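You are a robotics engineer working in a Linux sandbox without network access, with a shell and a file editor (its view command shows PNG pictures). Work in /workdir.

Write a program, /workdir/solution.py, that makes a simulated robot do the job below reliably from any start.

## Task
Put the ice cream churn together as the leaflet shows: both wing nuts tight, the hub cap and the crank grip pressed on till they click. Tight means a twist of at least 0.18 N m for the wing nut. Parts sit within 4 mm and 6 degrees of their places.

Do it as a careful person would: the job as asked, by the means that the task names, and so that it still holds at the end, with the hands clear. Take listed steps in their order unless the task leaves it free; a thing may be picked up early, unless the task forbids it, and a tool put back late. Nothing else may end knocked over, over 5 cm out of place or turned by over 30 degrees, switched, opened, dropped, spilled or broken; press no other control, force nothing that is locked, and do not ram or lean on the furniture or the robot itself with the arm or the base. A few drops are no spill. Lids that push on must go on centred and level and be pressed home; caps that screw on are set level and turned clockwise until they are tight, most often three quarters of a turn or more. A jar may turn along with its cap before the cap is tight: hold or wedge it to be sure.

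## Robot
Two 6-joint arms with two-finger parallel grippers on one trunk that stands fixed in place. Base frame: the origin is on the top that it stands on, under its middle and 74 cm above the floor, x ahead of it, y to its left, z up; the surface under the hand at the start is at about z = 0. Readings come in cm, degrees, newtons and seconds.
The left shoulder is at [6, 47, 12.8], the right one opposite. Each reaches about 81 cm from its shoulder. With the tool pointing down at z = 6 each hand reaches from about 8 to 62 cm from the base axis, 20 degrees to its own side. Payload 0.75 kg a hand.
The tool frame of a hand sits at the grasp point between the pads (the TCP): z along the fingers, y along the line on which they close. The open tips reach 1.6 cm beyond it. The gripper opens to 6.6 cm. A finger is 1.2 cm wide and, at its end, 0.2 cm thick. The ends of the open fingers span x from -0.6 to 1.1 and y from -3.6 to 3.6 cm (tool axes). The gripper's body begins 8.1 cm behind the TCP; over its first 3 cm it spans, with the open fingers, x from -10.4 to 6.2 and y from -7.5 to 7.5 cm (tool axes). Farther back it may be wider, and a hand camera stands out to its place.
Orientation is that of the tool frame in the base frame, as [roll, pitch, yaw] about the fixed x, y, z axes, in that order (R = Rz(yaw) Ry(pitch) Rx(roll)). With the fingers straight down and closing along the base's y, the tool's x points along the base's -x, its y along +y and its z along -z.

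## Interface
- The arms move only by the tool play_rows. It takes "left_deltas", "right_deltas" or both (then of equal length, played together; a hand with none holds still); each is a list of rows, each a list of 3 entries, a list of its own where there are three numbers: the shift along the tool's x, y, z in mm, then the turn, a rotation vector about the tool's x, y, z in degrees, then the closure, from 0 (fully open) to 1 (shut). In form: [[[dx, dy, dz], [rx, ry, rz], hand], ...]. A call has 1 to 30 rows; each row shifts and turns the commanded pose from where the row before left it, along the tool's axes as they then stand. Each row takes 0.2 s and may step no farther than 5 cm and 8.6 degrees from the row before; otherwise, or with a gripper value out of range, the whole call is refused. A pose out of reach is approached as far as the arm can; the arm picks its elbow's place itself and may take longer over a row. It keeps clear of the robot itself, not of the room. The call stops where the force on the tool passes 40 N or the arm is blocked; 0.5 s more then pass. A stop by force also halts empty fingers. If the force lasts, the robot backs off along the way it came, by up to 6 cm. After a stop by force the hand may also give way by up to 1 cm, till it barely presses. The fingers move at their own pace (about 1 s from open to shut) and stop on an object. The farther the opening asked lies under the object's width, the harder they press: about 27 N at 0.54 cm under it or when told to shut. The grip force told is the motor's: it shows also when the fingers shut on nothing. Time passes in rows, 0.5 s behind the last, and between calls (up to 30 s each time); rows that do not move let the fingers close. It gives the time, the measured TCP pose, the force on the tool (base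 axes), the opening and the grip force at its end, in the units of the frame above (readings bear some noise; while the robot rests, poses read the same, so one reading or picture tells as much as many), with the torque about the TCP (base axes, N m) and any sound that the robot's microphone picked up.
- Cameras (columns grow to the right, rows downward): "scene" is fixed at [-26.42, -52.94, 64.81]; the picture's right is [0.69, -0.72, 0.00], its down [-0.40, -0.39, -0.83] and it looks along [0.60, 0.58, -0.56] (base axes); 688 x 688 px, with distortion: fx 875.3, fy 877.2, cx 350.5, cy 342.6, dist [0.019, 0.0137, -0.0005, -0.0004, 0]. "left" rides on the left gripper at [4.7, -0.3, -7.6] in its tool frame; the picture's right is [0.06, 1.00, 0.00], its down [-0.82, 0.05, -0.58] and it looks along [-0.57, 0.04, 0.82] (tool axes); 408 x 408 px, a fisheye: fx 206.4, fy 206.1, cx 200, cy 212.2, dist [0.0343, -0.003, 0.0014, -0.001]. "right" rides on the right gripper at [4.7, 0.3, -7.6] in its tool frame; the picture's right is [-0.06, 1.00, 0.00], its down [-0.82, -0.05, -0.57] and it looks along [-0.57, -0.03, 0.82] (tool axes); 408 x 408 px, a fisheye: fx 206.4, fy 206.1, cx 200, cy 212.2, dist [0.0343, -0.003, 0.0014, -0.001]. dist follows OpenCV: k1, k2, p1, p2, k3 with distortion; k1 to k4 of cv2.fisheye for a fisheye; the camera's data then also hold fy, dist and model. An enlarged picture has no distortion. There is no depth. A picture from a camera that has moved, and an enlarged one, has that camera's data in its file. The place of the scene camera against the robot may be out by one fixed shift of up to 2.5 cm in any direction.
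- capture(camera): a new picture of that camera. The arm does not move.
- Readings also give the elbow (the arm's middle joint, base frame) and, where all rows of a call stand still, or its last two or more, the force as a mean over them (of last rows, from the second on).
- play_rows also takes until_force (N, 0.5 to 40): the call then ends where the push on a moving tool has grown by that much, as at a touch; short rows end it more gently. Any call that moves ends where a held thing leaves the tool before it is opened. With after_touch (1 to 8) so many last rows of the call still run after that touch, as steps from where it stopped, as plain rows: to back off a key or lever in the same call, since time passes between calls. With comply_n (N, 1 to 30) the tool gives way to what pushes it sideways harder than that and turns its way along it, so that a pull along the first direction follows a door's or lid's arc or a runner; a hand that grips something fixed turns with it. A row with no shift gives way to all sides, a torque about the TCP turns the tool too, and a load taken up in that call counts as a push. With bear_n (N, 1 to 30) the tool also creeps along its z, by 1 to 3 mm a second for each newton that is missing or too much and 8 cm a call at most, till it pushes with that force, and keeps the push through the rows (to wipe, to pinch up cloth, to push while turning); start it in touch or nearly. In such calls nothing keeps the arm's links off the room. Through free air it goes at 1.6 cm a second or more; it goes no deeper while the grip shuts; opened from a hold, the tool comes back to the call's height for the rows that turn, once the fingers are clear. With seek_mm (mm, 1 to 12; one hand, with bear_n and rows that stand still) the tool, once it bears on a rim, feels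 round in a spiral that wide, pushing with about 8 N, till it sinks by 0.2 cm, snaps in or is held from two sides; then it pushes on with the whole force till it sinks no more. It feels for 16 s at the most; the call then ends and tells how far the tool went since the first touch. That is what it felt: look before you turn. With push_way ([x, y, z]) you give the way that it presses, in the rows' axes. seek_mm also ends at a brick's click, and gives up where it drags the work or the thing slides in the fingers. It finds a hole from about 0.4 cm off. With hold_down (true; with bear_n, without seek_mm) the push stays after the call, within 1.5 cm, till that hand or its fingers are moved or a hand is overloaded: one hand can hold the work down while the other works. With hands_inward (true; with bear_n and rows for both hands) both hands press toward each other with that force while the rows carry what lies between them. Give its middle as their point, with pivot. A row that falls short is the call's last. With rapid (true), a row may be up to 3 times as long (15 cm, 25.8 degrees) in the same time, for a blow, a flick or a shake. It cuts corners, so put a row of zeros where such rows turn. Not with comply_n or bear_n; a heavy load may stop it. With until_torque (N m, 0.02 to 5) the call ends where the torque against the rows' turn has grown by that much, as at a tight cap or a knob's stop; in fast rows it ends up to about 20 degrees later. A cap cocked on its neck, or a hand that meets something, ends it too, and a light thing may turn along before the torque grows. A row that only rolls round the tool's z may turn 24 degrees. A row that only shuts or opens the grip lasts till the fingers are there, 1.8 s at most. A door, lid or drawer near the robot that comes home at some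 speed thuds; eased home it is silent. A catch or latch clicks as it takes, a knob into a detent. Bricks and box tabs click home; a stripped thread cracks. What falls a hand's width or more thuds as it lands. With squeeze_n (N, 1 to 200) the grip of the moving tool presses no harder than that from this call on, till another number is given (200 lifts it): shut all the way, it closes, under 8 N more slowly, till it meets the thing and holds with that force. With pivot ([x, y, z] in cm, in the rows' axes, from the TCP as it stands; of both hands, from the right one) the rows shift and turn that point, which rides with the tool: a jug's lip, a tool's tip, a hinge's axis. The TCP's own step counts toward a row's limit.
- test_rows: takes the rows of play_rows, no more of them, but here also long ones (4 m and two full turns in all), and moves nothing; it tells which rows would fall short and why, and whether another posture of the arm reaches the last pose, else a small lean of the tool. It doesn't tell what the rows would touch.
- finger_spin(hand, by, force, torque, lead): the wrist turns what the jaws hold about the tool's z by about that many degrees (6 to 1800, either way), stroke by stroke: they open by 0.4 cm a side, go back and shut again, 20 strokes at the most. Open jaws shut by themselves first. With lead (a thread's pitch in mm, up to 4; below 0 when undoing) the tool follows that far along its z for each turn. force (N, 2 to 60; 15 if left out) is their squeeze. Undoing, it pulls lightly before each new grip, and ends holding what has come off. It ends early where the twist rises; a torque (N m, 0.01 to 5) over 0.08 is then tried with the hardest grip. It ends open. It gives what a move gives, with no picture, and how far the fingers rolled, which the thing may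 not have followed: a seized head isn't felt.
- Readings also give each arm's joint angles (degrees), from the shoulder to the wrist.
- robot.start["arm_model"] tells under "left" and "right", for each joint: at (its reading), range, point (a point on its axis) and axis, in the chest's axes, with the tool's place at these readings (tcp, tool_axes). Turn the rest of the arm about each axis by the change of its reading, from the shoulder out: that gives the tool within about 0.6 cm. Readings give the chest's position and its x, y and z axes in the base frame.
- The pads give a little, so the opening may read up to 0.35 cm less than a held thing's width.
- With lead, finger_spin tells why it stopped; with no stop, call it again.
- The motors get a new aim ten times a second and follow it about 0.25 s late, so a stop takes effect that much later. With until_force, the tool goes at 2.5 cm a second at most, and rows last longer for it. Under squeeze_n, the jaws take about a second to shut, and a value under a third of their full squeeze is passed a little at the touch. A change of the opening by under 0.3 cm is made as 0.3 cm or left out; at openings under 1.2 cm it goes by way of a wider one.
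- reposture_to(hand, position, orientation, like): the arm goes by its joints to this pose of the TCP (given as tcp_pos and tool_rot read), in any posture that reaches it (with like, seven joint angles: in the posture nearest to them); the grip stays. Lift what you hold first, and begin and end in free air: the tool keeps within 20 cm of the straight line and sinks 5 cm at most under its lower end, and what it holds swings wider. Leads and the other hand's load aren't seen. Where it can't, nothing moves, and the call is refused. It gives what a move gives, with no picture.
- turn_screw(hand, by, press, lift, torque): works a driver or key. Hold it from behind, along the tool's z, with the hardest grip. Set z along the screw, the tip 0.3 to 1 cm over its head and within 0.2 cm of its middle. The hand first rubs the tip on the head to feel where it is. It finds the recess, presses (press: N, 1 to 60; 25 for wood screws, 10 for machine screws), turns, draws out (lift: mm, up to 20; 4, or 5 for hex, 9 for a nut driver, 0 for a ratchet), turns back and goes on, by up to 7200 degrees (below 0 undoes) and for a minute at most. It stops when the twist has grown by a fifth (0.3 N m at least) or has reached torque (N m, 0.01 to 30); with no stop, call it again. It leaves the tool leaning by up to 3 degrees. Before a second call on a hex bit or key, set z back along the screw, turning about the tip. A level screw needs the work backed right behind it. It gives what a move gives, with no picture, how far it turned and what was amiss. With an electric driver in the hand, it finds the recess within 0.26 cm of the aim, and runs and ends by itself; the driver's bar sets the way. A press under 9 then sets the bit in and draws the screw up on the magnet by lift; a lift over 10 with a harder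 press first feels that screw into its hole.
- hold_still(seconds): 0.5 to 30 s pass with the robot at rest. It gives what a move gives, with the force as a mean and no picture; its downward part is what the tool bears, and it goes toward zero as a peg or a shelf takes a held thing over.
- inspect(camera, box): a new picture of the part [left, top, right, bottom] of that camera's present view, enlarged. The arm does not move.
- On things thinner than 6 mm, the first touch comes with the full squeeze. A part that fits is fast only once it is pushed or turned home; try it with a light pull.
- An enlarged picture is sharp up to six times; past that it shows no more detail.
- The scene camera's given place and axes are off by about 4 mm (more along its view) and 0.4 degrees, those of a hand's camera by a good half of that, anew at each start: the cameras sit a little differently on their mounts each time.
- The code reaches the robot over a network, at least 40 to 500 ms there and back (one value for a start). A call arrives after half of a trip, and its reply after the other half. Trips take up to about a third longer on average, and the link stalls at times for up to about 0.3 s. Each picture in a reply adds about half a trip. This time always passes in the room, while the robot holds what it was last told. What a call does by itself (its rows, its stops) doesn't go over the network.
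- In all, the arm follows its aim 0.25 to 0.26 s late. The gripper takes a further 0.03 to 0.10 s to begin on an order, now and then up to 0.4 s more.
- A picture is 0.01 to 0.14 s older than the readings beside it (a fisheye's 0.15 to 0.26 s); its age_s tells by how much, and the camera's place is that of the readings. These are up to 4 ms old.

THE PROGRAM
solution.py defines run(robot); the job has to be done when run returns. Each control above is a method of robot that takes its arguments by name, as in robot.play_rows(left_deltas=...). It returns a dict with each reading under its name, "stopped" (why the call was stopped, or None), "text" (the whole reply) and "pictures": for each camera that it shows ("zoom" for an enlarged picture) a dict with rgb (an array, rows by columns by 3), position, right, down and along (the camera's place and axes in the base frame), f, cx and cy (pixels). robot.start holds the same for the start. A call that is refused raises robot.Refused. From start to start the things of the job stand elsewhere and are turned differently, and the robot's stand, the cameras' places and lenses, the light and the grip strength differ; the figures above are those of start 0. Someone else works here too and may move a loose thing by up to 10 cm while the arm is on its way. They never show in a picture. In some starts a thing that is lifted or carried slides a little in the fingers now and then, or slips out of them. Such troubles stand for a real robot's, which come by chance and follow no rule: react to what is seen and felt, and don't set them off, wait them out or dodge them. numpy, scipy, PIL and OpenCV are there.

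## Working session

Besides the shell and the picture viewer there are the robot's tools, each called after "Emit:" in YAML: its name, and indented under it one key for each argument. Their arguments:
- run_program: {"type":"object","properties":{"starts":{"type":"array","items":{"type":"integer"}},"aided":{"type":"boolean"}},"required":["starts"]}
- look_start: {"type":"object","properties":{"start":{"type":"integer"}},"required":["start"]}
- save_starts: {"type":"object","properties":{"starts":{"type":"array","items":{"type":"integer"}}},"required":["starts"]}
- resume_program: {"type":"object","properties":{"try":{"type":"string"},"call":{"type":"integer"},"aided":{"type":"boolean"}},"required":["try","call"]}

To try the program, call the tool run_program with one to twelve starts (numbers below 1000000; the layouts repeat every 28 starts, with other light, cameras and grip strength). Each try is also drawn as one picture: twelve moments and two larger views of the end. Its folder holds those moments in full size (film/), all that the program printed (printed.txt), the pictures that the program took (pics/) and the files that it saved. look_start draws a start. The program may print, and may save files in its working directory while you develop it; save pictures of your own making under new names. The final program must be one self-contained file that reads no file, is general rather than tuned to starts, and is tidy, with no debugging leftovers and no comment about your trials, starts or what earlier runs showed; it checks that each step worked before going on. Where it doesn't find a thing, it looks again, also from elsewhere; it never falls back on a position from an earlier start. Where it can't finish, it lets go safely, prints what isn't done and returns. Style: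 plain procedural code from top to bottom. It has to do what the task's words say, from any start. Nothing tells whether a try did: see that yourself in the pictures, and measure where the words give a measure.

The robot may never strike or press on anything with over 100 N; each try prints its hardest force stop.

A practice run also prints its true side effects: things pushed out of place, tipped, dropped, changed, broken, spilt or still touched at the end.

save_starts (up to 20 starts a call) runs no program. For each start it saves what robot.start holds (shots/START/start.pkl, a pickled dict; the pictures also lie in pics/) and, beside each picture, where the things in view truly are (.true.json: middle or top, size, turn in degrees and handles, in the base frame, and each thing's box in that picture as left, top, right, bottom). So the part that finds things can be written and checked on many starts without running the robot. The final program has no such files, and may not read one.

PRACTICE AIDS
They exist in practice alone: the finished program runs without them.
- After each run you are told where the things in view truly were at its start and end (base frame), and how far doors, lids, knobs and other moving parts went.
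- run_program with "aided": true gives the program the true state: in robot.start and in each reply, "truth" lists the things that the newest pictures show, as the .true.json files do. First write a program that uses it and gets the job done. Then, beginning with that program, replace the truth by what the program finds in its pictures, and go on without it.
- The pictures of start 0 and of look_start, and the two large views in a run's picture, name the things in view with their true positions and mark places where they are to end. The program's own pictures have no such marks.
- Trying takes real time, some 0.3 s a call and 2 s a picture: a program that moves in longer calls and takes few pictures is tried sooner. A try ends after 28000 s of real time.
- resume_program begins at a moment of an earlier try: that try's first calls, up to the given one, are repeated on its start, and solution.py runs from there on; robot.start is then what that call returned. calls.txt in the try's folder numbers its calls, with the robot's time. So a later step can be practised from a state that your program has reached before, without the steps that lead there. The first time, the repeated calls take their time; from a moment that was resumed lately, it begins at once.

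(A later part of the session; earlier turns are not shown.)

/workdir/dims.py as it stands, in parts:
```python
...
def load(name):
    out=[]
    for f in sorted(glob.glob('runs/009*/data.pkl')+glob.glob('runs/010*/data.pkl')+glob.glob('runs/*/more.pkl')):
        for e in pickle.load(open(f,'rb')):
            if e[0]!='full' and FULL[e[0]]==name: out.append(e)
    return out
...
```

```bash
cd /workdir; cat parts/e_planning.py parts/f_motion.py parts/h_skills.py
```

```text
# ---------------------------------------------------------------- keeping clear of things

def box_gap(points, box):
    """How far points lie outside a rounded box."""
    x, hx, hy, r, z0, z1 = box
    dx, dy = np.abs(points[..., 0] - x) - hx + r, np.abs(points[..., 1]) - hy + r
    side = np.hypot(np.maximum(dx, 0), np.maximum(dy, 0)) + np.minimum(np.maximum(dx, dy), 0) - r
    end = np.maximum(z0 - points[..., 2], points[..., 2] - z1)
    return np.hypot(np.maximum(side, 0), np.maximum(end, 0)) + np.minimum(np.maximum(side, end), 0)


def skin(name):
    """Balls of no size all over a part's surface."""
    points = []
    for x, hx, hy, r, z0, z1 in BOXES[kind(name)]:
        ring = slab(hx, hy, r, x)
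        ring = np.vstack([ring, ring[:1]])
        way = np.r_[0, np.cumsum(norm(np.diff(ring, axis=0)))]
        ring = np.stack([np.interp(np.arange(0, way[-1], 1.3), way, column) for column in ring.T], 1)
        points += [level(ring, z) for z in np.linspace(z0, z1, int((z1 - z0) / 2.5) + 2)]
    return level(np.vstack(points), 0)


def obstacles(skip=()):
    """Every known obstacle but the table, as a pose and a box."""
    found = [(place_of(name), box) for name in THINGS if name in frames and name not in skip and name != 'leaflet'
             for box in BOXES[kind(name)]]
    found += [(np.eye(4), (0, 5.6, 5.6, 5.6, 0, 9)), (ry(-12.5), (0, 3.2, 3.2, 3.2, 0, 80))]
    found += [(shift(SHOULDER[hand] * (1, 1, 0)), box) for hand in HANDS
              for box in ((0, 10.5, 10.5, 10.5, 0, 1.8), (0, 6.5, 6.5, 6.5, 0, 9))]
    if 'leaflet' in frames:
        T = place_of('leaflet')
        found += [(T @ rx(LEAFLET_SLOPE) @ shift(0, 15, 0), (0, 21.3, 15.5, 0, -15, 0.2)), (T @ shift(0, 40, 0), (0, 200, 20, 0, 0, 150))]
    return found


def clearance(balls, boxes):
    """The least gap between a set of balls (or each of a stack of sets) and the boxes."""
    gap = np.full(balls.shape[:-2], 20.0)
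    for T, box in boxes:
        gap = np.minimum(gap, (box_gap(apply(inv(T), balls[..., :3]), box) - balls[..., 3]).min(-1))
    return gap


def height_of(balls):
    return (balls[..., 2] - balls[..., 3]).min(-1)


def joints_for(hand, T):
    """The joint readings at which the tool truly has this pose in the room."""
    q = inverse(hand, inv(place_of(hand + ' stand')) @ T @ inv(frames[hand]['pose']))
    typical = q if q.ndim == 1 else np.array([0, 10, 80, 0, 70, 0])
    return q - joint_error_map(hand, typical) @ arms[hand]['errors'], q


def tool_at(hand, q):
    """Where the tool truly is at these joint readings."""
    errors = joint_error_map(hand, q.reshape(-1, 6).mean(0)) @ arms[hand]['errors']
    return place_of(hand + ' stand') @ forward(hand, q + errors) @ frames[hand]['pose']


def reach_room(hand, T):
    read, true = joints_for(hand, T)
    return np.minimum(joint_room(read), joint_room(true) + 3)


def other_hand(hand):
    return HANDS[1 - HANDS.index(hand)]


def held_by(hand):
    return next((name for name in PARTS if name in frames and frames[name]['parent'] == hand), None)


def route(hand, goal, margin=3.0):
    """Joint readings along a clear way to the goal, or None. Near its two ends it may pass things more closely."""
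    start, load, other = arms[hand]['joints'], held_by(hand), other_hand(hand)
    balls = hand_balls(arms[hand]['opening'])
    if load:
        balls = np.vstack([balls, carried(frames[load]['pose'], skin(load))])
    boxes = obstacles(skip=[load])
    others = np.vstack([arm_balls(other, arms[other]['joints']), carried(place_of(other), hand_balls(FULL_OPENING)[::5])])

    def gaps(q):
        tools = tool_at(hand, q)
        near, far = carried(tools, balls), arm_balls(hand, q)[:, 3:]
        body = np.concatenate([carried(tools, HAND_BALLS), far], 1)
        apart = (norm(body[:, :, None, :3] - others[:, :3]) - body[:, :, None, 3] - others[:, 3]).min((1, 2))
        return np.min([clearance(np.concatenate([near, far], 1), boxes), height_of(near) / 3, apart - 1], 0), tools[:, :3, 3]

    end_gaps, ends = gaps(np.array([start, goal]))
    rng = np.random.default_rng(0)
    lifts = sorted(((a, b) for a in np.linspace(0, 1, 6) for b in np.linspace(0, 1, 6)), key=lambda ab: sum(ab) + max(ab))
    for attempt in range(120):
        vias = [q + part * (np.array([q[0], -15, 65, 0, 105, q[5]]) - q) for q, part in zip((start, goal), lifts[attempt % 36])]
        vias = np.clip(vias + rng.normal(0, 10, (2, 6)) * (attempt >= 36), JOINT_LOW, JOINT_HIGH) if attempt else vias
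        corners = [start, *vias, goal]
        way = np.vstack([np.linspace(a, b, int(np.abs((b - a) * (1, 1, 0.8, 0.5, 0.4, 0.3)).max() / 2.5) + 2)[1:]
                         for a, b in zip(corners, corners[1:])])
        gap, places = gaps(way)
        needed = np.minimum(margin, (end_gaps - 0.25 + 0.2 * np.maximum(norm(places[:, None] - ends) - 1, 0)).min(1))
        if (gap >= needed).all():
            return corners
    return None


# ---------------------------------------------------------------- choosing grasps

# For each kind: the width gripped, the height of the pads on it, how far down the fingers it lies,
# the bearings of the grasps in its frame, and the turn after which it looks the same.
HOLDS = {'can': (5.89, 10.3, 0.4, (0,), 15), 'dasher': (1.0, 14.0, 0.7, range(0, 90, 15), 90),
         'lid': (2.4, 1.85, 1.1, (0,), 15), 'bridge': (3.37, 0.85, 1.1, (0,), 180), 'bush': (2.68, 1.7, 1.1, (0,), 15),
         'nut': (3.56, 1.4, 1.1, (90,), 180), 'crank': (2.37, 0.9, 1.1, (-30, -15, 0, 15, 30, 150, 165, 180, 195, 210), 360),
         'cap': (1.88, 1.0, 1.1, (0,), 15), 'grip': (2.6, 2.7, 0.9, (0,), 15)}
PAD_X = 0.35
TILTS = np.array([-45, -38, -30, -20, -10, 0, 10, 20, 28, 35, 42, 48, 55])
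BACK_OFF, LIFT = 5.0, 4.0


def grasps(name):
    """Tool poses in the part's frame, and their tilts."""
    _, height, depth, bearings, _ = HOLDS[kind(name)]
    bearings, tilts = [a.ravel() for a in np.meshgrid(bearings, TILTS)]
    return shift(0, 0, height) @ pointing(bearings, tilts) @ shift(-PAD_X, 0, -depth), tilts


def equal_frames(name):
    return rz(np.arange(0, 360, HOLDS[kind(name)][4]))


def opening_for(name, slack):
    return min(HOLDS[kind(name)][0] + slack, FULL_OPENING)


def pose_costs(hand, tools, rise, opening, boxes, load=None):
    """How awkward each tool pose is, with the ways back along the fingers and straight up. Infinite if it can't be."""
    ways = np.stack([tools, tools @ shift(0, 0, -BACK_OFF / 2), tools @ shift(0, 0, -BACK_OFF),
                     *[shift(0, 0, z) @ tools for z in np.linspace(0, rise, 4)[1:]]], -3)
    room = reach_room(hand, ways).min(-1)
    fit = (room > 0) & (np.abs(tools[..., 2, 1]) < 0.13) & (lean(tools) > 120)
    costs = np.full(fit.shape, np.inf)
    if fit.any():
        q = joints_for(hand, ways[fit])[0]
        balls = carried(ways[fit], hand_balls(opening))
        gap = np.minimum(clearance(np.concatenate([balls, arm_balls(hand, q)[..., 3:, :]], -2), boxes),
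                         height_of(balls[..., -len(HAND_BALLS):, :])).min(-1)
        steady = np.abs(np.diff(q, axis=1)).max((1, 2)) < 70
        cost = 3 * np.exp(-room[fit] / 7) + 4 * np.exp(-gap / 0.8) + np.abs(q[:, 0, 5]) / 300 + np.abs(q[:, 0, 3]) / 150
        costs[fit] = np.where((gap > 0.2) & steady, cost, np.inf)
    return costs


def best_grasp(name, T, seats, rise, skip=()):
    """The best way to take a part at T and to set it on one of the seats: cost, hand, the part's frame, grasp."""
    tools, tilts = grasps(name)
    own = clearance(carried(tools, HAND_BALLS), [(np.eye(4), box) for box in BOXES[kind(name)]]) > 0.5
    same, best = equal_frames(name), (np.inf, None, None, None)
    for hand in HANDS:
        take = pose_costs(hand, (T @ same)[:, None] @ tools, LIFT, opening_for(name, 2.2), obstacles([name]))
        if np.isfinite(take).any():
            put = pose_costs(hand, seats[:, None] @ tools, rise, opening_for(name, 1.0), obstacles([name, *skip]))
            total = np.where(own, take.min(0) + put.min(0) + ((tilts - 22) / 30) ** 2, np.inf)
            k = total.argmin()
            if total[k] < best[0]:
                best = total[k], hand, same[take[:, k].argmin()], tools[k]
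    return best


# ---------------------------------------------------------------- moving the arms

# A joint comes to rest below its command by its sag, and short of it by its friction.
SAG = np.array([0, 1.3, 0.55, 0.2, 0.3, 0])
FRICTION, FRICTION_UNDER_LOAD = np.array([0.12, 0.22, 0.36, 0.1, 0.16, 0.12]), np.array([0, 0.65, 0, 0, 0, 0])
STIFFNESS = rad(np.array([43, 265, 227, 10.4, 37.1, 10.4])) * 100


class Setback(Exception):
    """A step went wrong and has to be tried again."""


def note(reply):
    for hand in HANDS:
        arms[hand]['joints'] = inverse(hand, read_pose(reply, hand))
        arms[hand]['opening'] = reply[hand + '_gripper_width']
    return reply


def command_for(hand, q, step, force=(0, 0, 0)):
    """The pose to ask for so that the joints, having come by this step, rest at q and push with this force."""
    load = weight_share(hand, q)
    twists = deg(joint_twists(hand, q))
    torque = (twists[:3].T + np.cross(twists[3:].T, forward(hand, q)[:3, 3])) @ np.asarray(force)
    way = np.clip(step / (0.06, 0.06, 0.08, 0.15, 0.15, 0.2), -1, 1)
    up, down = arms[hand]['lag']
    friction = FRICTION + FRICTION_UNDER_LOAD * np.abs(load) + (up - down) / 2
    return forward(hand, q - SAG * load + (up + down) / 2 + friction * way + torque / STIFFNESS)


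def send(robot, hand, commands, pace=1.0, **options):
    """Plays rows through the commanded poses. Gives the last reply."""
    arm, rows = arms[hand], []
    for T in commands:
        D = inv(arm['command']) @ T
        count = int(max(norm(D[:3, 3]) / 4.5, norm(turn_of(D)) / 8) / pace) + 1
        for step in between(arm['command'], T, np.arange(1, count + 1) / count):
            D, arm['command'] = inv(arm['command']) @ step, step
            rows.append([(D[:3, 3] * 10).tolist(), turn_of(D).tolist(), arm['closure']])
    for first in range(0, len(rows), 30):
        reply = note(robot.play_rows(**{hand + '_deltas': rows[first:first + 30]}, **options))
        if reply['stopped']:
            arm['command'] = command_for(hand, arm['joints'], np.zeros(6))
            break
    return reply


def follow(robot, hand, way, force=(0, 0, 0), **options):
    """Takes the joints through a list of readings, and lets them come to rest."""
    steps = np.diff([arms[hand]['joints'], *way], axis=0)
    commands = [command_for(hand, q, step, force) for q, step in zip(way, steps)]
    return send(robot, hand, commands + commands[-1:] * 2, **options)


def go_straight(robot, hand, T, stride=1.5, **options):
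    """Moves the tool in a straight line to a pose in the room, by about a stride in each row."""
    start = place_of(hand)
    count = int(max(norm((T - start)[:3, 3]), norm(turn_of(inv(start) @ T)) / 3) / stride) + 1
    way = [joints_for(hand, step)[0] for step in between(start, T, np.arange(1, count + 1) / count)]
    if min(joint_room(q) for q in way) < -4:
        raise Setback('the %s arm does not reach there' % hand)
    return follow(robot, hand, way, **options)


def miss(hand, T, points=((PAD_X, 0, 1),)):
    """By how much the worst of some points that ride on the tool misses where it would be with the tool at T."""
    return max(apply(place_of(hand), points) - apply(T, points), key=lambda gap: norm(gap[:2]))


def step_to(robot, hand, T, stride=1.5):
    """A straight move through free air, which also teaches how far each joint lags its command."""
    goal = joints_for(hand, T)[0]
    step = goal - arms[hand]['joints']
    reply = go_straight(robot, hand, T, stride)
    if reply['stopped']:
        raise Setback(reply['stopped'])
    shares = np.where([step > 0, step < 0], 0.6, 0.15) * (np.abs(step) > 0.04)
    arms[hand]['lag'] = np.clip(arms[hand]['lag'] + shares * (goal - arms[hand]['joints']), -0.8, 0.8)
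    return reply


def settle(robot, hand, T, within=0.1, points=((PAD_X, 0, 1),), tries=6):
    """Brings the tool to T in free air, correcting for the joints' friction until it is there."""
    for _ in range(tries):
        if norm(miss(hand, T, points) * (1, 1, 0.6)) < within and norm(turn_of(inv(place_of(hand)) @ T)) < 1:
            return
        step_to(robot, hand, T)


def travel(robot, hand, goal, margin=3.0):
    """Takes the arm round the obstacles to these joint readings."""
    corners = route(hand, goal, margin) or route(hand, goal, margin / 2)
    if corners is None:
        raise Setback('no clear way for the %s arm' % hand)
    way = []
    for a, b in zip(corners, corners[1:]):
        fine = forward(hand, np.linspace(a, b, 9))
        turning = sum(norm(turn_of(inv(A) @ B)) for A, B in zip(fine, fine[1:]))
        count = int(max(norm(np.diff(fine[:, :3, 3], axis=0)).sum() / 3.3, turning / 6.5)) + 1
        way += list(np.linspace(a, b, count + 1)[1:])
    arms[hand]['lag'] = arms[hand]['lag'] / 2
    reply = follow(robot, hand, way)
    if reply['stopped']:
        raise Setback(reply['stopped'])


def set_opening(robot, hand, opening):
    arms[hand]['closure'] = float(np.clip(1 - opening / FULL_OPENING, 0, 1))
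    return send(robot, hand, [arms[hand]['command']] * 3)


def park(robot, hand):
    """Swings the arm out to its side, clear of the work and of the scene camera's view."""
    goal = np.array([83 if hand == 'left' else -83, -12, 105, 0, 85, 0])
    if np.abs(arms[hand]['joints'] - goal).max() > 10:
        travel(robot, hand, goal, margin=4.0)


def begin_motion(robot):
    for hand in HANDS:
        arms[hand].update(lag=np.zeros((2, 6)), closure=0.0)
        arms[hand]['command'] = command_for(hand, arms[hand]['joints'], np.zeros(6))


# ---------------------------------------------------------------- looking

def shoot(robot, camera, middle=None, radius=None):
    """A picture from a hand or from the scene camera: the whole view, or the part round a point of the room."""
    frame = 'scene' if camera == 'scene' else camera + ' camera'
    lens = frames['scene']['lens'] if camera == 'scene' else arms[camera]['lens']
    if middle is None:
        picture = robot.capture(camera=camera)['pictures'][camera]
    else:
        X, size = apply(inv(place_of(frame)), middle), len(lens['rgb'])
        if not in_view(lens, X):
            return None
        half = np.clip(lens['f'] * radius / norm(X), size / 12, size / 2)
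        u = np.clip(pixels(lens, X), half, size - half)
        picture = robot.inspect(camera=camera, box=[int(round(v)) for v in (*(u - half), *(u + half))])['pictures']['zoom']
    if camera == 'scene':
        return dict(picture, camera=frame)
    return dict(picture, camera=frame, joints=inverse(camera, given_pose(picture) @ inv(arms[camera]['given_mount'])))


def grip_point(name):
    """The point between the pads, with the tool's axes, in the frame of a held part."""
    return inv(frames[name]['pose']) @ shift(PAD_X, 0, 1)


def study(picture, names):
    """Measures the named things in a picture, those whose place is best known first. Where one does not match,
    it may have slid in the fingers, or the hand may be farther off than expected."""
    if picture is None:
        return {}
    camera, scores = picture['camera'], {}
    for hand in HANDS:
        take_joints(hand, picture['joints'] if camera == hand + ' camera' and 'joints' in picture else arms[hand]['joints'])
    names = [name for name in names if name in frames]
    for name in sorted(names, key=lambda name: doubt(name, camera) / shape_of(name)['radius']):
        scores[name] = measure(picture, name)
        if scores[name] is None or scores[name] >= MATCH or camera == 'scene':
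            continue
        if frames[name]['parent'] in HANDS:
            scores[name] = measure(picture, name, MATCH + 0.05, (name, (0.4, 0.1, 0.4), (3, 10, 6), grip_point(name)))
        elif name == 'tub':
            scores[name] = measure(picture, name, MATCH + 0.08, (frames[camera]['parent'], 0.6, 1.5, shift(0, 0, -8)))
    return scores


def look(robot, hand, names, middle, radius, scene=True):
    """Measures things with a hand's camera and the scene camera. Gives the best match of each."""
    if held_by(hand):
        loosen(held_by(hand), (0.08, 0.015, 0.08), (0.5, 1.5, 1), grip_point(held_by(hand)))
    pictures = [shoot(robot, hand), shoot(robot, hand, middle, radius), shoot(robot, 'scene', middle, radius + 2) if scene else None]
    scores = [study(picture, names) for picture in pictures]
    return {name: max(score.get(name) or 0 for score in scores) for name in names}


# ---------------------------------------------------------------- taking and setting down

def middle_of(name):
    return apply(place_of(name), MESHES[kind(name)]['middle'])


def landmarks(name):
    """Things near a part that help to place the cameras."""
    return [other for other in ('tub', 'block', 'bridge', 'crank')
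            if other in frames and other != name and frames[other]['parent'] not in HANDS]


def take(robot, name, hand, same, grasp):
    """Grips a part, lifts it and measures how it sits in the fingers."""
    relabel(name, same)
    width, height = HOLDS[kind(name)][:2]
    park(robot, other_hand(hand))
    set_opening(robot, hand, opening_for(name, 2.2))
    travel(robot, hand, joints_for(hand, place_of(name) @ grasp @ shift(0, 0, -BACK_OFF - 1))[0])
    for back in (BACK_OFF, 2.5):
        settle(robot, hand, place_of(name) @ grasp @ shift(0, 0, -back), 0.4)
        seen = look(robot, hand, [name, *landmarks(name)], apply(place_of(name), (0, 0, height)), 3.5, back > 3)
        if seen[name] < 0.5:
            raise Setback('the %s is not where it was' % name)
    settle(robot, hand, place_of(name) @ grasp, 0.1)
    reply = set_opening(robot, hand, 0)
    if not width - 0.6 < arms[hand]['opening'] < width + 0.3:
        raise Setback('the fingers missed the %s' % name)
    attach(name, hand)
    anchor = apply(frames[name]['pose'], (0, 0, height))
    assume(name, hand, shift(0, -anchor[1], 0) @ frames[name]['pose'], (0.2, 0.04, 0.2), (2, 4, 3), inv(frames[name]['pose']) @ shift(anchor))
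    go_straight(robot, hand, shift(0, 0, LIFT) @ place_of(hand), 1.0)
    look(robot, hand, [name], middle_of(name), MESHES[kind(name)]['radius'] + 0.5)


def choose_seat(hand, name, seats, rise, skip):
    tools = seats @ inv(frames[name]['pose'])
    costs = pose_costs(hand, tools, rise, opening_for(name, 1.0), obstacles([name, *skip]))
    costs = costs + np.abs(joints_for(hand, tools)[0] - arms[hand]['joints'])[:, 5] / 400
    if not np.isfinite(costs.min()):
        raise Setback('the %s cannot be set down as it is held' % name)
    return costs.argmin()


def let_go(robot, hand, name, parent):
    attach(name, parent)
    loosen(name, 0.15, 1.5)
    set_opening(robot, hand, opening_for(name, 1.2))
    go_straight(robot, hand, place_of(hand) @ shift(0, 0, -BACK_OFF), 1.0)


def lower(robot, hand, name, seat, mouth, within, points):
    """Brings a held part down to just above the height at which it enters, true to within so much, then past it.
    Gives whether it went in."""
    def tool(height):
        return shift(0, 0, height) @ seat @ inv(frames[name]['pose'])

    points = apply(frames[name]['pose'], points)
    for _ in range(4):
        for height in (0.9, 0.6, 0.35, 0.2):
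            step_to(robot, hand, tool(mouth + height), 0.5)
            say('   approach', height, miss(hand, tool(mouth + height), points))
        if norm(miss(hand, tool(mouth + 0.2), points)[:2]) < within:
            break
        step_to(robot, hand, tool(mouth + 1.3), 0.5)
    for depth in (0.15, 0.6):
        r = go_straight(robot, hand, tool(mouth - depth), 0.3)
        say('   enter', depth, miss(hand, tool(mouth - depth), points), r[hand + '_mean force'])
    return miss(hand, tool(mouth), points)[2] < -0.25
```

```bash
cd /workdir; cat build.py dev/hooks.py dev/common.py dev/x2.py dev/lib.py dev/m.py mont.py; cat shots/0/*scene*.true.json | head -c 3000; ls shots/0 shots/0/*
```

```text
import sys,glob,json
src=''.join(open(f).read() for f in sorted(glob.glob('/workdir/parts/*.py')))
mode=sys.argv[1] if len(sys.argv)>1 else 'final'
if mode!='final':
    cfg={}
    for a in sys.argv[2:]:
        k,v=a.split('=',1)
        try: cfg[k]=json.loads(v)
        except Exception: cfg[k]=v
    json.dump(cfg,open('/workdir/dev/cfg.json','w'))
    src+=open('/workdir/dev/hooks.py').read()+open('/workdir/dev/common.py').read()+open(f'/workdir/dev/{mode}.py').read()
open('/workdir/solution.py','w').write(src)
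compile(src,'solution.py','exec'); print('built',mode,src.count('\n'),'lines')


# ================================================================ DEV HOOKS
import sys, os, json, pickle, time, traceback, glob
np.set_printoptions(precision=2, suppress=True, linewidth=200)
DEV = dict(calls=0, truth={}, n=0, t0=time.time(), sheet=[], time=0)
FULL = {'churn tub': 'tub', 'freezer can': 'can', 'dasher': 'dasher', 'can lid': 'lid', 'churn bridge': 'bridge', 'brass bush': 'bush', 'churn crank': 'crank', 'wing nut': 'nut', 'hub cap': 'cap', 'crank grip': 'grip', 'dasher block': 'block', 'ice cream churn leaflet': 'leaflet'}
CENTRE = {'tub': (0, 0, 8.8), 'can': (0, 0, 5.8), 'dasher': (0, 0, 9), 'lid': (0, 0, 1.15), 'bridge': (0, 0, .57), 'bush': (0, 0, 1.05), 'crank': (2.35, 0, 1.4), 'nut': (0, 0, 1.0), 'cap': (0, 0, .85), 'grip': (0, 0, 2.05), 'block': (0, 0, 1.2), 'leaflet': (0, 9.65, 13.3)}
def truth_poses(t):
    k = FULL[t['name']]
    Rs = [rz(t['yaw'])] if t['tilt'] < 20 else [rz(t['yaw'] + a) @ rx(t['tilt']) for a in (0, 90, 180, 270)]
    if k == 'crank': Rs.append(rz(t['yaw'] + 180))
    return [shift(t['centre']) @ R @ shift(-np.array(CENTRE[k])) for R in Rs]
def draw(pic, names, size=None):
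    im = np.clip(255 * (pic['rgb'] / 255.) ** 0.7, 0, 255).astype(np.uint8)
    C = inv(place_of(pic['camera']))
    for k, name in enumerate(names):
        if name not in frames: continue
        T = C @ place_of(name)
        P = outline(pic, shape_of(name), T, *blockers_in(pic['camera'], name), most=600)[0]
        for x, y in np.round(pixels(pic, apply(T, P))).astype(int):
            im[y, x] = [(0, 255, 0), (0, 255, 255), (255, 255, 0), (255, 0, 255)][k % 4]
    return im
def save(name, im): cv2.imwrite(name, im[..., ::-1], [cv2.IMWRITE_JPEG_QUALITY, 93])
def say(*a): print('[%d]' % DEV['calls'], *a)
class Spy:
    def __init__(s, r): s._r = r; s.start = r.start; s.Refused = r.Refused
    def __getattr__(s, n):
        f = getattr(s._r, n)
        def g(**k):
            DEV['calls'] += 1
            r = f(**k)
            DEV['time'] = r.get('time_s', DEV['time'])
            if r.get('truth'): DEV['truth'] = r['truth']
            odd = [l for l in r['text'].split('\n') if not l.startswith(('left_', 'right_', 'time_s', 'chest', 'left joints', 'right joints')) and l.strip()] if n not in ('capture', 'inspect') else []
            if odd or r.get('stopped'): say(n, 'stopped:', r.get('stopped'), odd, {k: v for k, v in r.items() if 'sound' in k})
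            DEV['last'] = r
            return r
        return g
_study = study
def study(picture, names):
    if picture is None: return {}
    before = {n: place_of(n) for n in names if n in frames}
    out = _study(picture, names)
    if CFG.get('sheets', True):
        DEV['n'] += 1; os.makedirs('looks', exist_ok=True)
        save('looks/%03d.jpg' % DEV['n'], draw(picture, [n for n in names if out.get(n) is not None]))
    say('  pic', DEV['n'], picture['camera'], 'f%d' % picture['f'], ' '.join('%s %.2f' % (n, s) for n, s in out.items() if s is not None))
    return out
def against_truth(names, ref=None):
    def err(n):
        c = apply(place_of(n), CENTRE[kind(n)])
        ts = [t for t in DEV['truth'] if FULL.get(t['name']) == kind(n)]
        if not ts: return None
        t = min(ts, key=lambda t: norm(c - t['centre']))
        return c - t['centre'], t
    e0 = err(ref) if ref else None
    for n in names:
        e = err(n) if n in frames else None
        if e: say('   truth', n, e[1]['centre'], 'yaw', e[1]['yaw'], 'tilt', e[1]['tilt'], '| belief-truth', e[0] - (e0[0] if e0 else 0), 'yaw %.0f tilt %.1f' % (heading(place_of(n)[:3, 0]), lean(place_of(n))))
def checkpoint(label):
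    pickle.dump(dict(root=root, frames=frames, arms=arms, calls=DEV['calls'], n=DEV['n']), open('ck_%s.pkl' % label.replace(' ', '_'), 'wb'))
    say('== checkpoint', label, 'sim %.0f s, real %.0f s' % (DEV['time'], time.time() - DEV['t0']))
def restore(path):
    d = pickle.load(open(path, 'rb')); root[:] = d['root']; frames.clear(); frames.update(d['frames']); arms.update(d['arms']); DEV['calls'] = d['calls']
CFG = json.load(open('/workdir/dev/cfg.json'))
def aided_find(robot):
    for h in HANDS:
        study(dict(robot.start['pictures'][h], camera=h + ' camera'), [h + ' fingers'])
    for h in HANDS:
        C = shift(SHOULDER[h] * (1, 1, 0)) @ rz(83 if h == 'left' else -83)
    th = list(robot.start['truth'])
    for t in json.load(open('/workdir/dev/layouts.json'))[str(int(os.getcwd().split('start')[-1].split('_')[0]) % 28)]:
        if not any(t['name'] == u['name'] and norm(np.array(t['centre']) - u['centre']) < 3 for u in th): th.append(t)
    nuts = ['first nut', 'second nut']; cand = {}
    for t in th:
        if t['name'] in FULL:
            k = FULL[t['name']]; n = nuts.pop(0) if k == 'nut' else k
            cand[n] = truth_poses(t); rest(n, cand[n][0], 0.3, 1)
    pics = [dict(robot.start['pictures']['scene'], camera='scene')] + [dict(robot.start['pictures'][h], camera=h + ' camera') for h in HANDS]
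    for p in pics: study(p, ['tub', 'block'])
    for h in HANDS: park(robot, h)
    study(shoot(robot, 'scene'), ['tub', 'block', 'bridge'])
    for n, Ts in cand.items():
        if len(Ts) > 1:
            pic = shoot(robot, 'scene', middle_of(n), 5); sc = []
            for T in Ts:
                frames[n]['pose'] = T; sc.append((measure(pic, n, 2) or 0) if pic else 0)
                if pic:
                    V = inv(place_of('scene')) @ T; P, D = outline(pic, shape_of(n), V); A = spread(V, 0.15, 2)
                    sc[-1] = fine_fit(pic, shape_of(n), V, A, (), *rough_fit(pic, V, A, P, D))[2] or 0
            say(n, 'hyp', np.array(sc)); rest(n, Ts[int(np.argmax(sc))], 0.15, 2)
def rest(name, T, length, angle):
    M = inv(T) @ shift(apply(T, MESHES[kind(name)]['middle']))
    assume(name, None, T, (length, length, 0.03), (0.3, 0.3, angle) if lean(T) < 20 else (2, 2, angle), M)
def run(robot):
    sys.stdout = open('log.txt', 'w', buffering=1)
    robot = Spy(robot)
    try:
        if CFG.get('resume'):
            restore(CFG['resume'])
        else:
            begin_belief(robot.start); begin_motion(robot)
        main(robot)
    except Exception:
        traceback.print_exc(file=sys.stdout)
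    checkpoint('end')
def xplace(robot,name,local,z0,mouth,skip,within=0.05,points=((0,0,0),)):
    rise=mouth+2.0
    t=time.time(); cost,hand,same,grasp=best_grasp(name,place_of(name),place_of('tub')@local,rise,skip)
    say(name,'cost',cost,hand,'tilt',180-lean(grasp),grasp[2,0],'plan s',time.time()-t)
    take(robot,name,hand,same,grasp)
    say('in hand vs plan',(frames[name]['pose']@grasp)[:3,3],turn_of(frames[name]['pose']@grasp),'open',arms[hand]['opening'])
    checkpoint(name+' taken')
    k=choose_seat(hand,name,place_of('tub')@local,rise,skip)
    goal=lambda z:shift(0,0,z)@place_of('tub')@local[k]@inv(frames[name]['pose'])
    travel(robot,hand,joints_for(hand,goal(rise))[0])
    done=[n for n in PARTS if frames[n]['parent']=='tub']
    for z in (mouth+1.3,mouth+1.3):
        settle(robot,hand,goal(z),0.2)
        look(robot,hand,['tub',*done,name],apply(place_of('tub')@local[k],(0,0,mouth)),3.5)
        say('rel',(inv(place_of('tub')@local[k])@place_of(name))[:3,3],turn_of(inv(place_of('tub')@local[k])@place_of(name)),'doubt',doubt(name,'tub'))
        against_truth([name],'tub')
    say('in:',lower(robot,hand,name,place_of('tub')@local[k],mouth,within,points))
    z=mouth-0.6
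    while z>-1.2:
        z-=0.4
        r=go_straight(robot,hand,goal(z),0.5)
        e=miss(hand,goal(z))
        say('  z %.2f'%z,'miss',e,'F',r[hand+'_mean force'])
        if e[2]>0.6: break
    look(robot,hand,['tub',*done,name],middle_of(name),3.5); against_truth([name],'tub')
    say('rel',(inv(place_of('tub'))@place_of(name))[:3,3])
    checkpoint(name+' down')
    go_straight(robot,hand,goal(z+e[2]))
    let_go(robot,hand,name,'tub')
    look(robot,hand,['tub',*done,name],middle_of(name),3.5); against_truth([name,*done],'tub')
    say('rel',(inv(place_of('tub'))@place_of(name))[:3,3],lean(place_of(name)))
    checkpoint(name)
def main(robot):
    for h in HANDS: arms[h]['lag']=np.zeros((2,6))
    assume('bridge','tub',shift(0,0,15.6),(0.05,0.05,0.1),0.3)
    look(robot,'right',['tub','bridge'],middle_of('bridge'),8); say(frames['bridge']['pose'][:3,3])
    d=frames['dasher']['pose'][:3,3]
    xplace(robot,'bush',shift(d[0],d[1],15.7)@equal_frames('bush'),0,20.15-15.7,['dasher','bridge'])
    sx=min((STUD_X,-STUD_X),key=lambda x:apply(place_of('tub'),(x,0,0))[1])
    xplace(robot,'first nut',shift(sx,0,16.75)@equal_frames('bush'),0,17.56-16.75,['bridge'])
import glob
exec(''.join(open(f).read() for f in sorted(glob.glob('/workdir/parts/*.py')))+open('/workdir/dev/hooks.py').read())
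sys.path.insert(0,'/workdir'); import mont
def load_start(s):
    st=pickle.load(open(f'/workdir/shots/{s}/start.pkl','rb')); th=[]
    for c in ('scene','left','right'):
        for t in json.load(open(f'/workdir/shots/{s}/pics/000_{c}.true.json'))['things']:
            if not any(t['centre']==u['centre'] for u in th): th.append(t)
    return st,th
import sys,glob; sys.path.insert(0,'/workdir'); import mont
run=sorted(glob.glob('/workdir/runs/'+sys.argv[1]+'*'))[-1] if sys.argv[1]!='-' else sorted(glob.glob('/workdir/runs/*'))[-1]
fs=[f'{run}/looks/{int(a):03d}.jpg' for a in sys.argv[4:]]
mont.mont(fs,'/workdir/pics/a.png',int(sys.argv[2]),int(sys.argv[3]))
import sys
from PIL import Image
def mont(files,out,cols=2,size=None):
    ims=[Image.open(f).convert('RGB') if isinstance(f,str) else Image.fromarray(f) for f in files]
    if size: ims=[i.resize((size,int(size*i.height/i.width)),Image.LANCZOS) for i in ims]
    w=max(i.width for i in ims);h=max(i.height for i in ims)
    rows=(len(ims)+cols-1)//cols
    M=Image.new('RGB',(w*cols,h*rows))
    for k,i in enumerate(ims): M.paste(i,((k%cols)*w,(k//cols)*h))
    M.save(out)
if __name__=='__main__':
    mont(sys.argv[4:],sys.argv[1],int(sys.argv[2]),int(sys.argv[3]) or None)
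shots/0/start.pkl

shots/0:
pics
start.pkl

shots/0/pics:
000_left.json
000_left.png
000_left.true.json
000_right.json
000_right.png
000_right.true.json
000_scene.json
000_scene.png
000_scene.true.jsoncat: 'shots/0/*scene*.true.json': No such file or directory
```

View /workdir/start0/pics/000_scene.png

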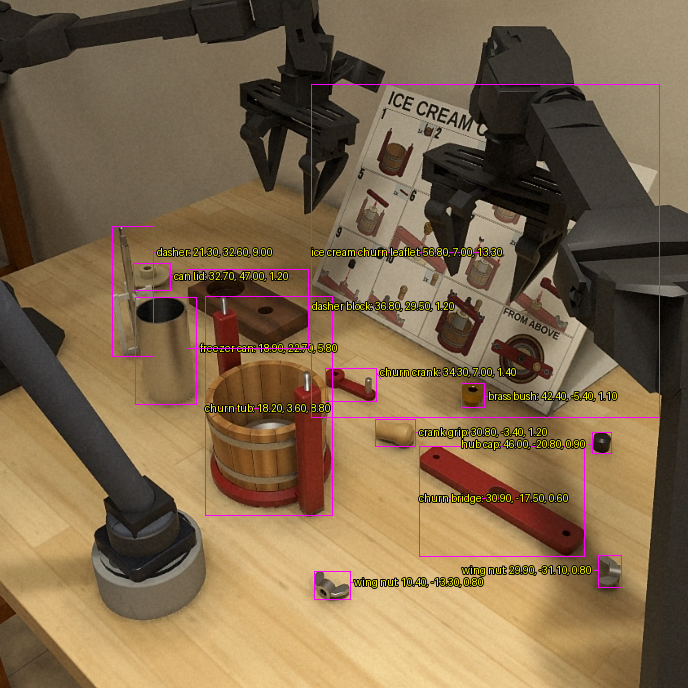

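```bash
cd /workdir; python - <<'E'
import json
d=json.load(open('shots/0/pics/000_scene.true.json'))
print(d.keys())
for t in d['things']: print(t)
E
tail -40 runs/018_start0/log.txt; ls pics | head -50
```

```text
dict_keys(['time_s', 'things'])
{'name': 'churn tub', 'centre': [18.2, 3.6, 8.8], 'size': [18.2, 13.2, 17.6], 'yaw': -101.0, 'tilt': 0, 'foot_top_z': [0.0, 17.6], 'box': [205, 296, 332, 515]}
{'name': 'freezer can', 'centre': [18.9, 22.7, 5.8], 'size': [5.9, 5.9, 11.6], 'yaw': 106.0, 'tilt': 0, 'foot_top_z': [0.0, 11.6], 'box': [135, 297, 196, 404]}
{'name': 'dasher', 'centre': [21.3, 32.6, 9.0], 'size': [5.1, 5.1, 18.0], 'yaw': 75.0, 'tilt': 0, 'foot_top_z': [0.0, 18.0], 'box': [112, 226, 153, 356]}
{'name': 'can lid', 'centre': [32.7, 47.0, 1.2], 'size': [6.0, 6.0, 2.3], 'yaw': 127.0, 'tilt': 0, 'foot_top_z': [0.0, 2.3], 'box': [133, 263, 170, 290]}
{'name': 'churn bridge', 'centre': [30.9, -17.5, 0.6], 'size': [19.2, 3.4, 1.2], 'yaw': -90.0, 'tilt': 0, 'foot_top_z': [0.0, 1.2], 'box': [419, 446, 584, 556]}
{'name': 'brass bush', 'centre': [42.4, -5.4, 1.1], 'size': [2.7, 2.6, 2.1], 'yaw': 62.0, 'tilt': 0, 'foot_top_z': [0.0, 2.1], 'box': [461, 383, 484, 407]}
{'name': 'churn crank', 'centre': [34.3, 7.0, 1.4], 'size': [7.1, 2.4, 2.8], 'yaw': -81.0, 'tilt': 0, 'foot_top_z': [0.0, 2.8], 'box': [325, 368, 376, 401]}
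{'name': 'wing nut', 'centre': [10.4, -13.3, 0.8], 'size': [3.6, 1.6, 2.0], 'yaw': 101.0, 'tilt': 90, 'foot_top_z': [0.0, 1.6], 'box': [314, 571, 350, 599]}
{'name': 'wing nut', 'centre': [29.9, -31.1, 0.8], 'size': [3.6, 1.6, 2.0], 'yaw': -150.0, 'tilt': 90, 'foot_top_z': [0.0, 1.6], 'box': [598, 555, 621, 587]}
{'name': 'hub cap', 'centre': [46.0, -20.8, 0.9], 'size': [1.9, 1.9, 1.7], 'yaw': 79.0, 'tilt': 0, 'foot_top_z': [0.0, 1.7], 'box': [592, 432, 611, 453]}
{'name': 'crank grip', 'centre': [30.8, -3.4, 1.2], 'size': [2.6, 2.6, 4.1], 'yaw': 109.0, 'tilt': 85, 'foot_top_z': [-0.2, 2.7], 'box': [375, 419, 415, 446]}
{'name': 'dasher block', 'centre': [36.8, 29.5, 1.2], 'size': [17.0, 8.0, 2.4], 'yaw': -90.0, 'tilt': 0, 'foot_top_z': [0.0, 2.4], 'box': [187, 269, 308, 348]}
{'name': 'ice cream churn leaflet', 'centre': [56.8, 7.0, 13.3], 'size': [42.0, 19.3, 26.5], 'yaw': -93.0, 'tilt': 0, 'foot_top_z': [0.0, 26.5], 'box': [311, 84, 659, 417]}
{'name': 'pump collar', 'centre': [32.8, -49.0, 1.7], 'size': [4.5, 4.5, 3.4], 'yaw': -90.0, 'tilt': 0, 'foot_top_z': [0.0, 3.5]}
[274]   z 2.65 miss [-0.08  0.01 -0.08] F [0.75, 4.03, 0.91]
[275]   z 2.25 miss [-0.06 -0.03 -0.15] F [1.39, 5.82, 1.37]
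[276]   z 1.85 miss [-0.02  0.03 -0.07] F [0.77, 3.89, 0.4]
[277]   z 1.45 miss [-0.04 -0.03  0.03] F [0.85, 4.09, 0.93]
[278]   z 1.05 miss [-0.01  0.05  0.03] F [0.44, 2.14, 3.15]
[279]   z 0.65 miss [ 0.   -0.01  0.08] F [0.82, 2.67, 3.15]
[280]   z 0.25 miss [0.03 0.05 0.3 ] F [0.13, 1.05, 7.88]
[281]   z -0.15 miss [0.02 0.06 0.48] F [0.43, 1.92, 10.53]
[282]   z -0.55 miss [0.03 0.09 0.86] F [-0.53, -2.56, 13.32]
[285]   pic 18 right camera f206 tub 0.81 bridge 0.84 dasher 0.70 lid 0.80 bush 0.78
[285]   pic 19 right camera f516 tub 0.69 bridge 0.85 dasher 0.77 lid 0.82 bush 0.77
[285]   pic 20 scene f5249 tub 0.66 bridge 0.78 can 0.67 lid 0.71 bush 0.82
[285]    truth bush [18.2, 3.6, 17.0] yaw 94.0 tilt 0 | belief-truth [-0.06 -0.1   0.04] yaw 79 tilt 0.4
[285] rel [ 0.11 -0.04 15.99]
[285] == checkpoint bush down sim 288 s, real 102 s
[291]   pic 21 right camera f206 bridge 0.81 tub 0.77 dasher 0.74 lid 0.83 bush 0.81
[291]   pic 22 right camera f735 tub 0.63 bridge 0.85 dasher 0.74 lid 0.81 bush 0.81
[291]   pic 23 scene f5242 tub 0.66 bridge 0.80 dasher 0.62 can 0.63 lid 0.73 bush 0.81
[291]    truth bush [18.2, 3.5, 17.0] yaw 94.0 tilt 0 | belief-truth [-0.07 -0.02  0.06] yaw 79 tilt 0.2
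[291]    truth can [18.2, 3.5, 7.6] yaw 93.0 tilt 0 | belief-truth [-0.04  0.03  0.04] yaw -87 tilt 0.1
[291]    truth dasher [18.2, 3.5, 11.2] yaw 78.0 tilt 0 | belief-truth [-0.1  -0.06  0.01] yaw -101 tilt 0.1
[291]    truth lid [18.2, 3.4, 13.9] yaw 49.0 tilt 0 | belief-truth [-0.02  0.02  0.01] yaw -86 tilt 0.0
[291]    truth bridge [18.2, 3.5, 16.2] yaw -101.0 tilt 0 | belief-truth [-0.04  0.14 -0.02] yaw -101 tilt 0.7
[291] rel [ 0.13 -0.05 16.01] 0.16927356028227475
[291] == checkpoint bush sim 295 s, real 111 s
Traceback (most recent call last):
  File "solution.py", line 1231, in run
    main(robot)
    ~~~~^^^^^^^
  File "solution.py", line 1274, in main
    xplace(robot,'first nut',shift(sx,0,16.75)@equal_frames('bush'),0,17.56-16.75,['bridge'])
    ~~~~~~^^^^^^^^^^^^^^^^^^^^^^^^^^^^^^^^^^^^^^^^^^^^^^^^^^^^^^^^^^^^^^^^^^^^^^^^^^^^^^^^^^^
  File "solution.py", line 1238, in xplace
    say(name,'cost',cost,hand,'tilt',180-lean(grasp),grasp[2,0],'plan s',time.time()-t)
                                         ~~~~^^^^^^^
  File "solution.py", line 82, in lean
    return deg(np.arccos(np.clip(T[..., 2, 2], -1, 1)))
                                 ~^^^^^^^^^^^
TypeError: 'NoneType' object is not subscriptable
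[291] == checkpoint end sim 295 s, real 111 s
a.png
b.png
bridge.pkl
bush.pkl
can.pkl
cap.pkl
crank.pkl
dasher.pkl
grip.pkl
lid.pkl
nut.pkl
tub.pkl
```

```bash
cd /workdir; ls runs; for r in runs/00[1-4]*; do echo $r; ls $r/pics | grep png | head -30 | tr '\n' ' '; echo; done
```

```text
002_start1
004_start0
005_start0
006_start0
007_start0
008_start0
008_start17
009_start17
010_start0
010_start1
010_start13
010_start6
011_start0
011_start9
012_start0
013_start3
013_start9
014_start0
015_start0
016_start0
017_start0
018_start0
runs/002_start1
000_left.png 000_right.png 000_scene.png 
runs/004_start0
000_left.png 000_right.png 000_scene.png 003_scene.png 004_zoom.png 005_zoom.png 006_zoom.png 007_zoom.png 008_zoom.png 009_zoom.png 010_zoom.png 011_zoom.png 012_zoom.png 013_zoom.png 
```

```bash
cd /workdir; python mont.py pics/a.png 3 520 runs/004_start0/pics/00[4-9]_zoom.png
```

```text
(no output)
```

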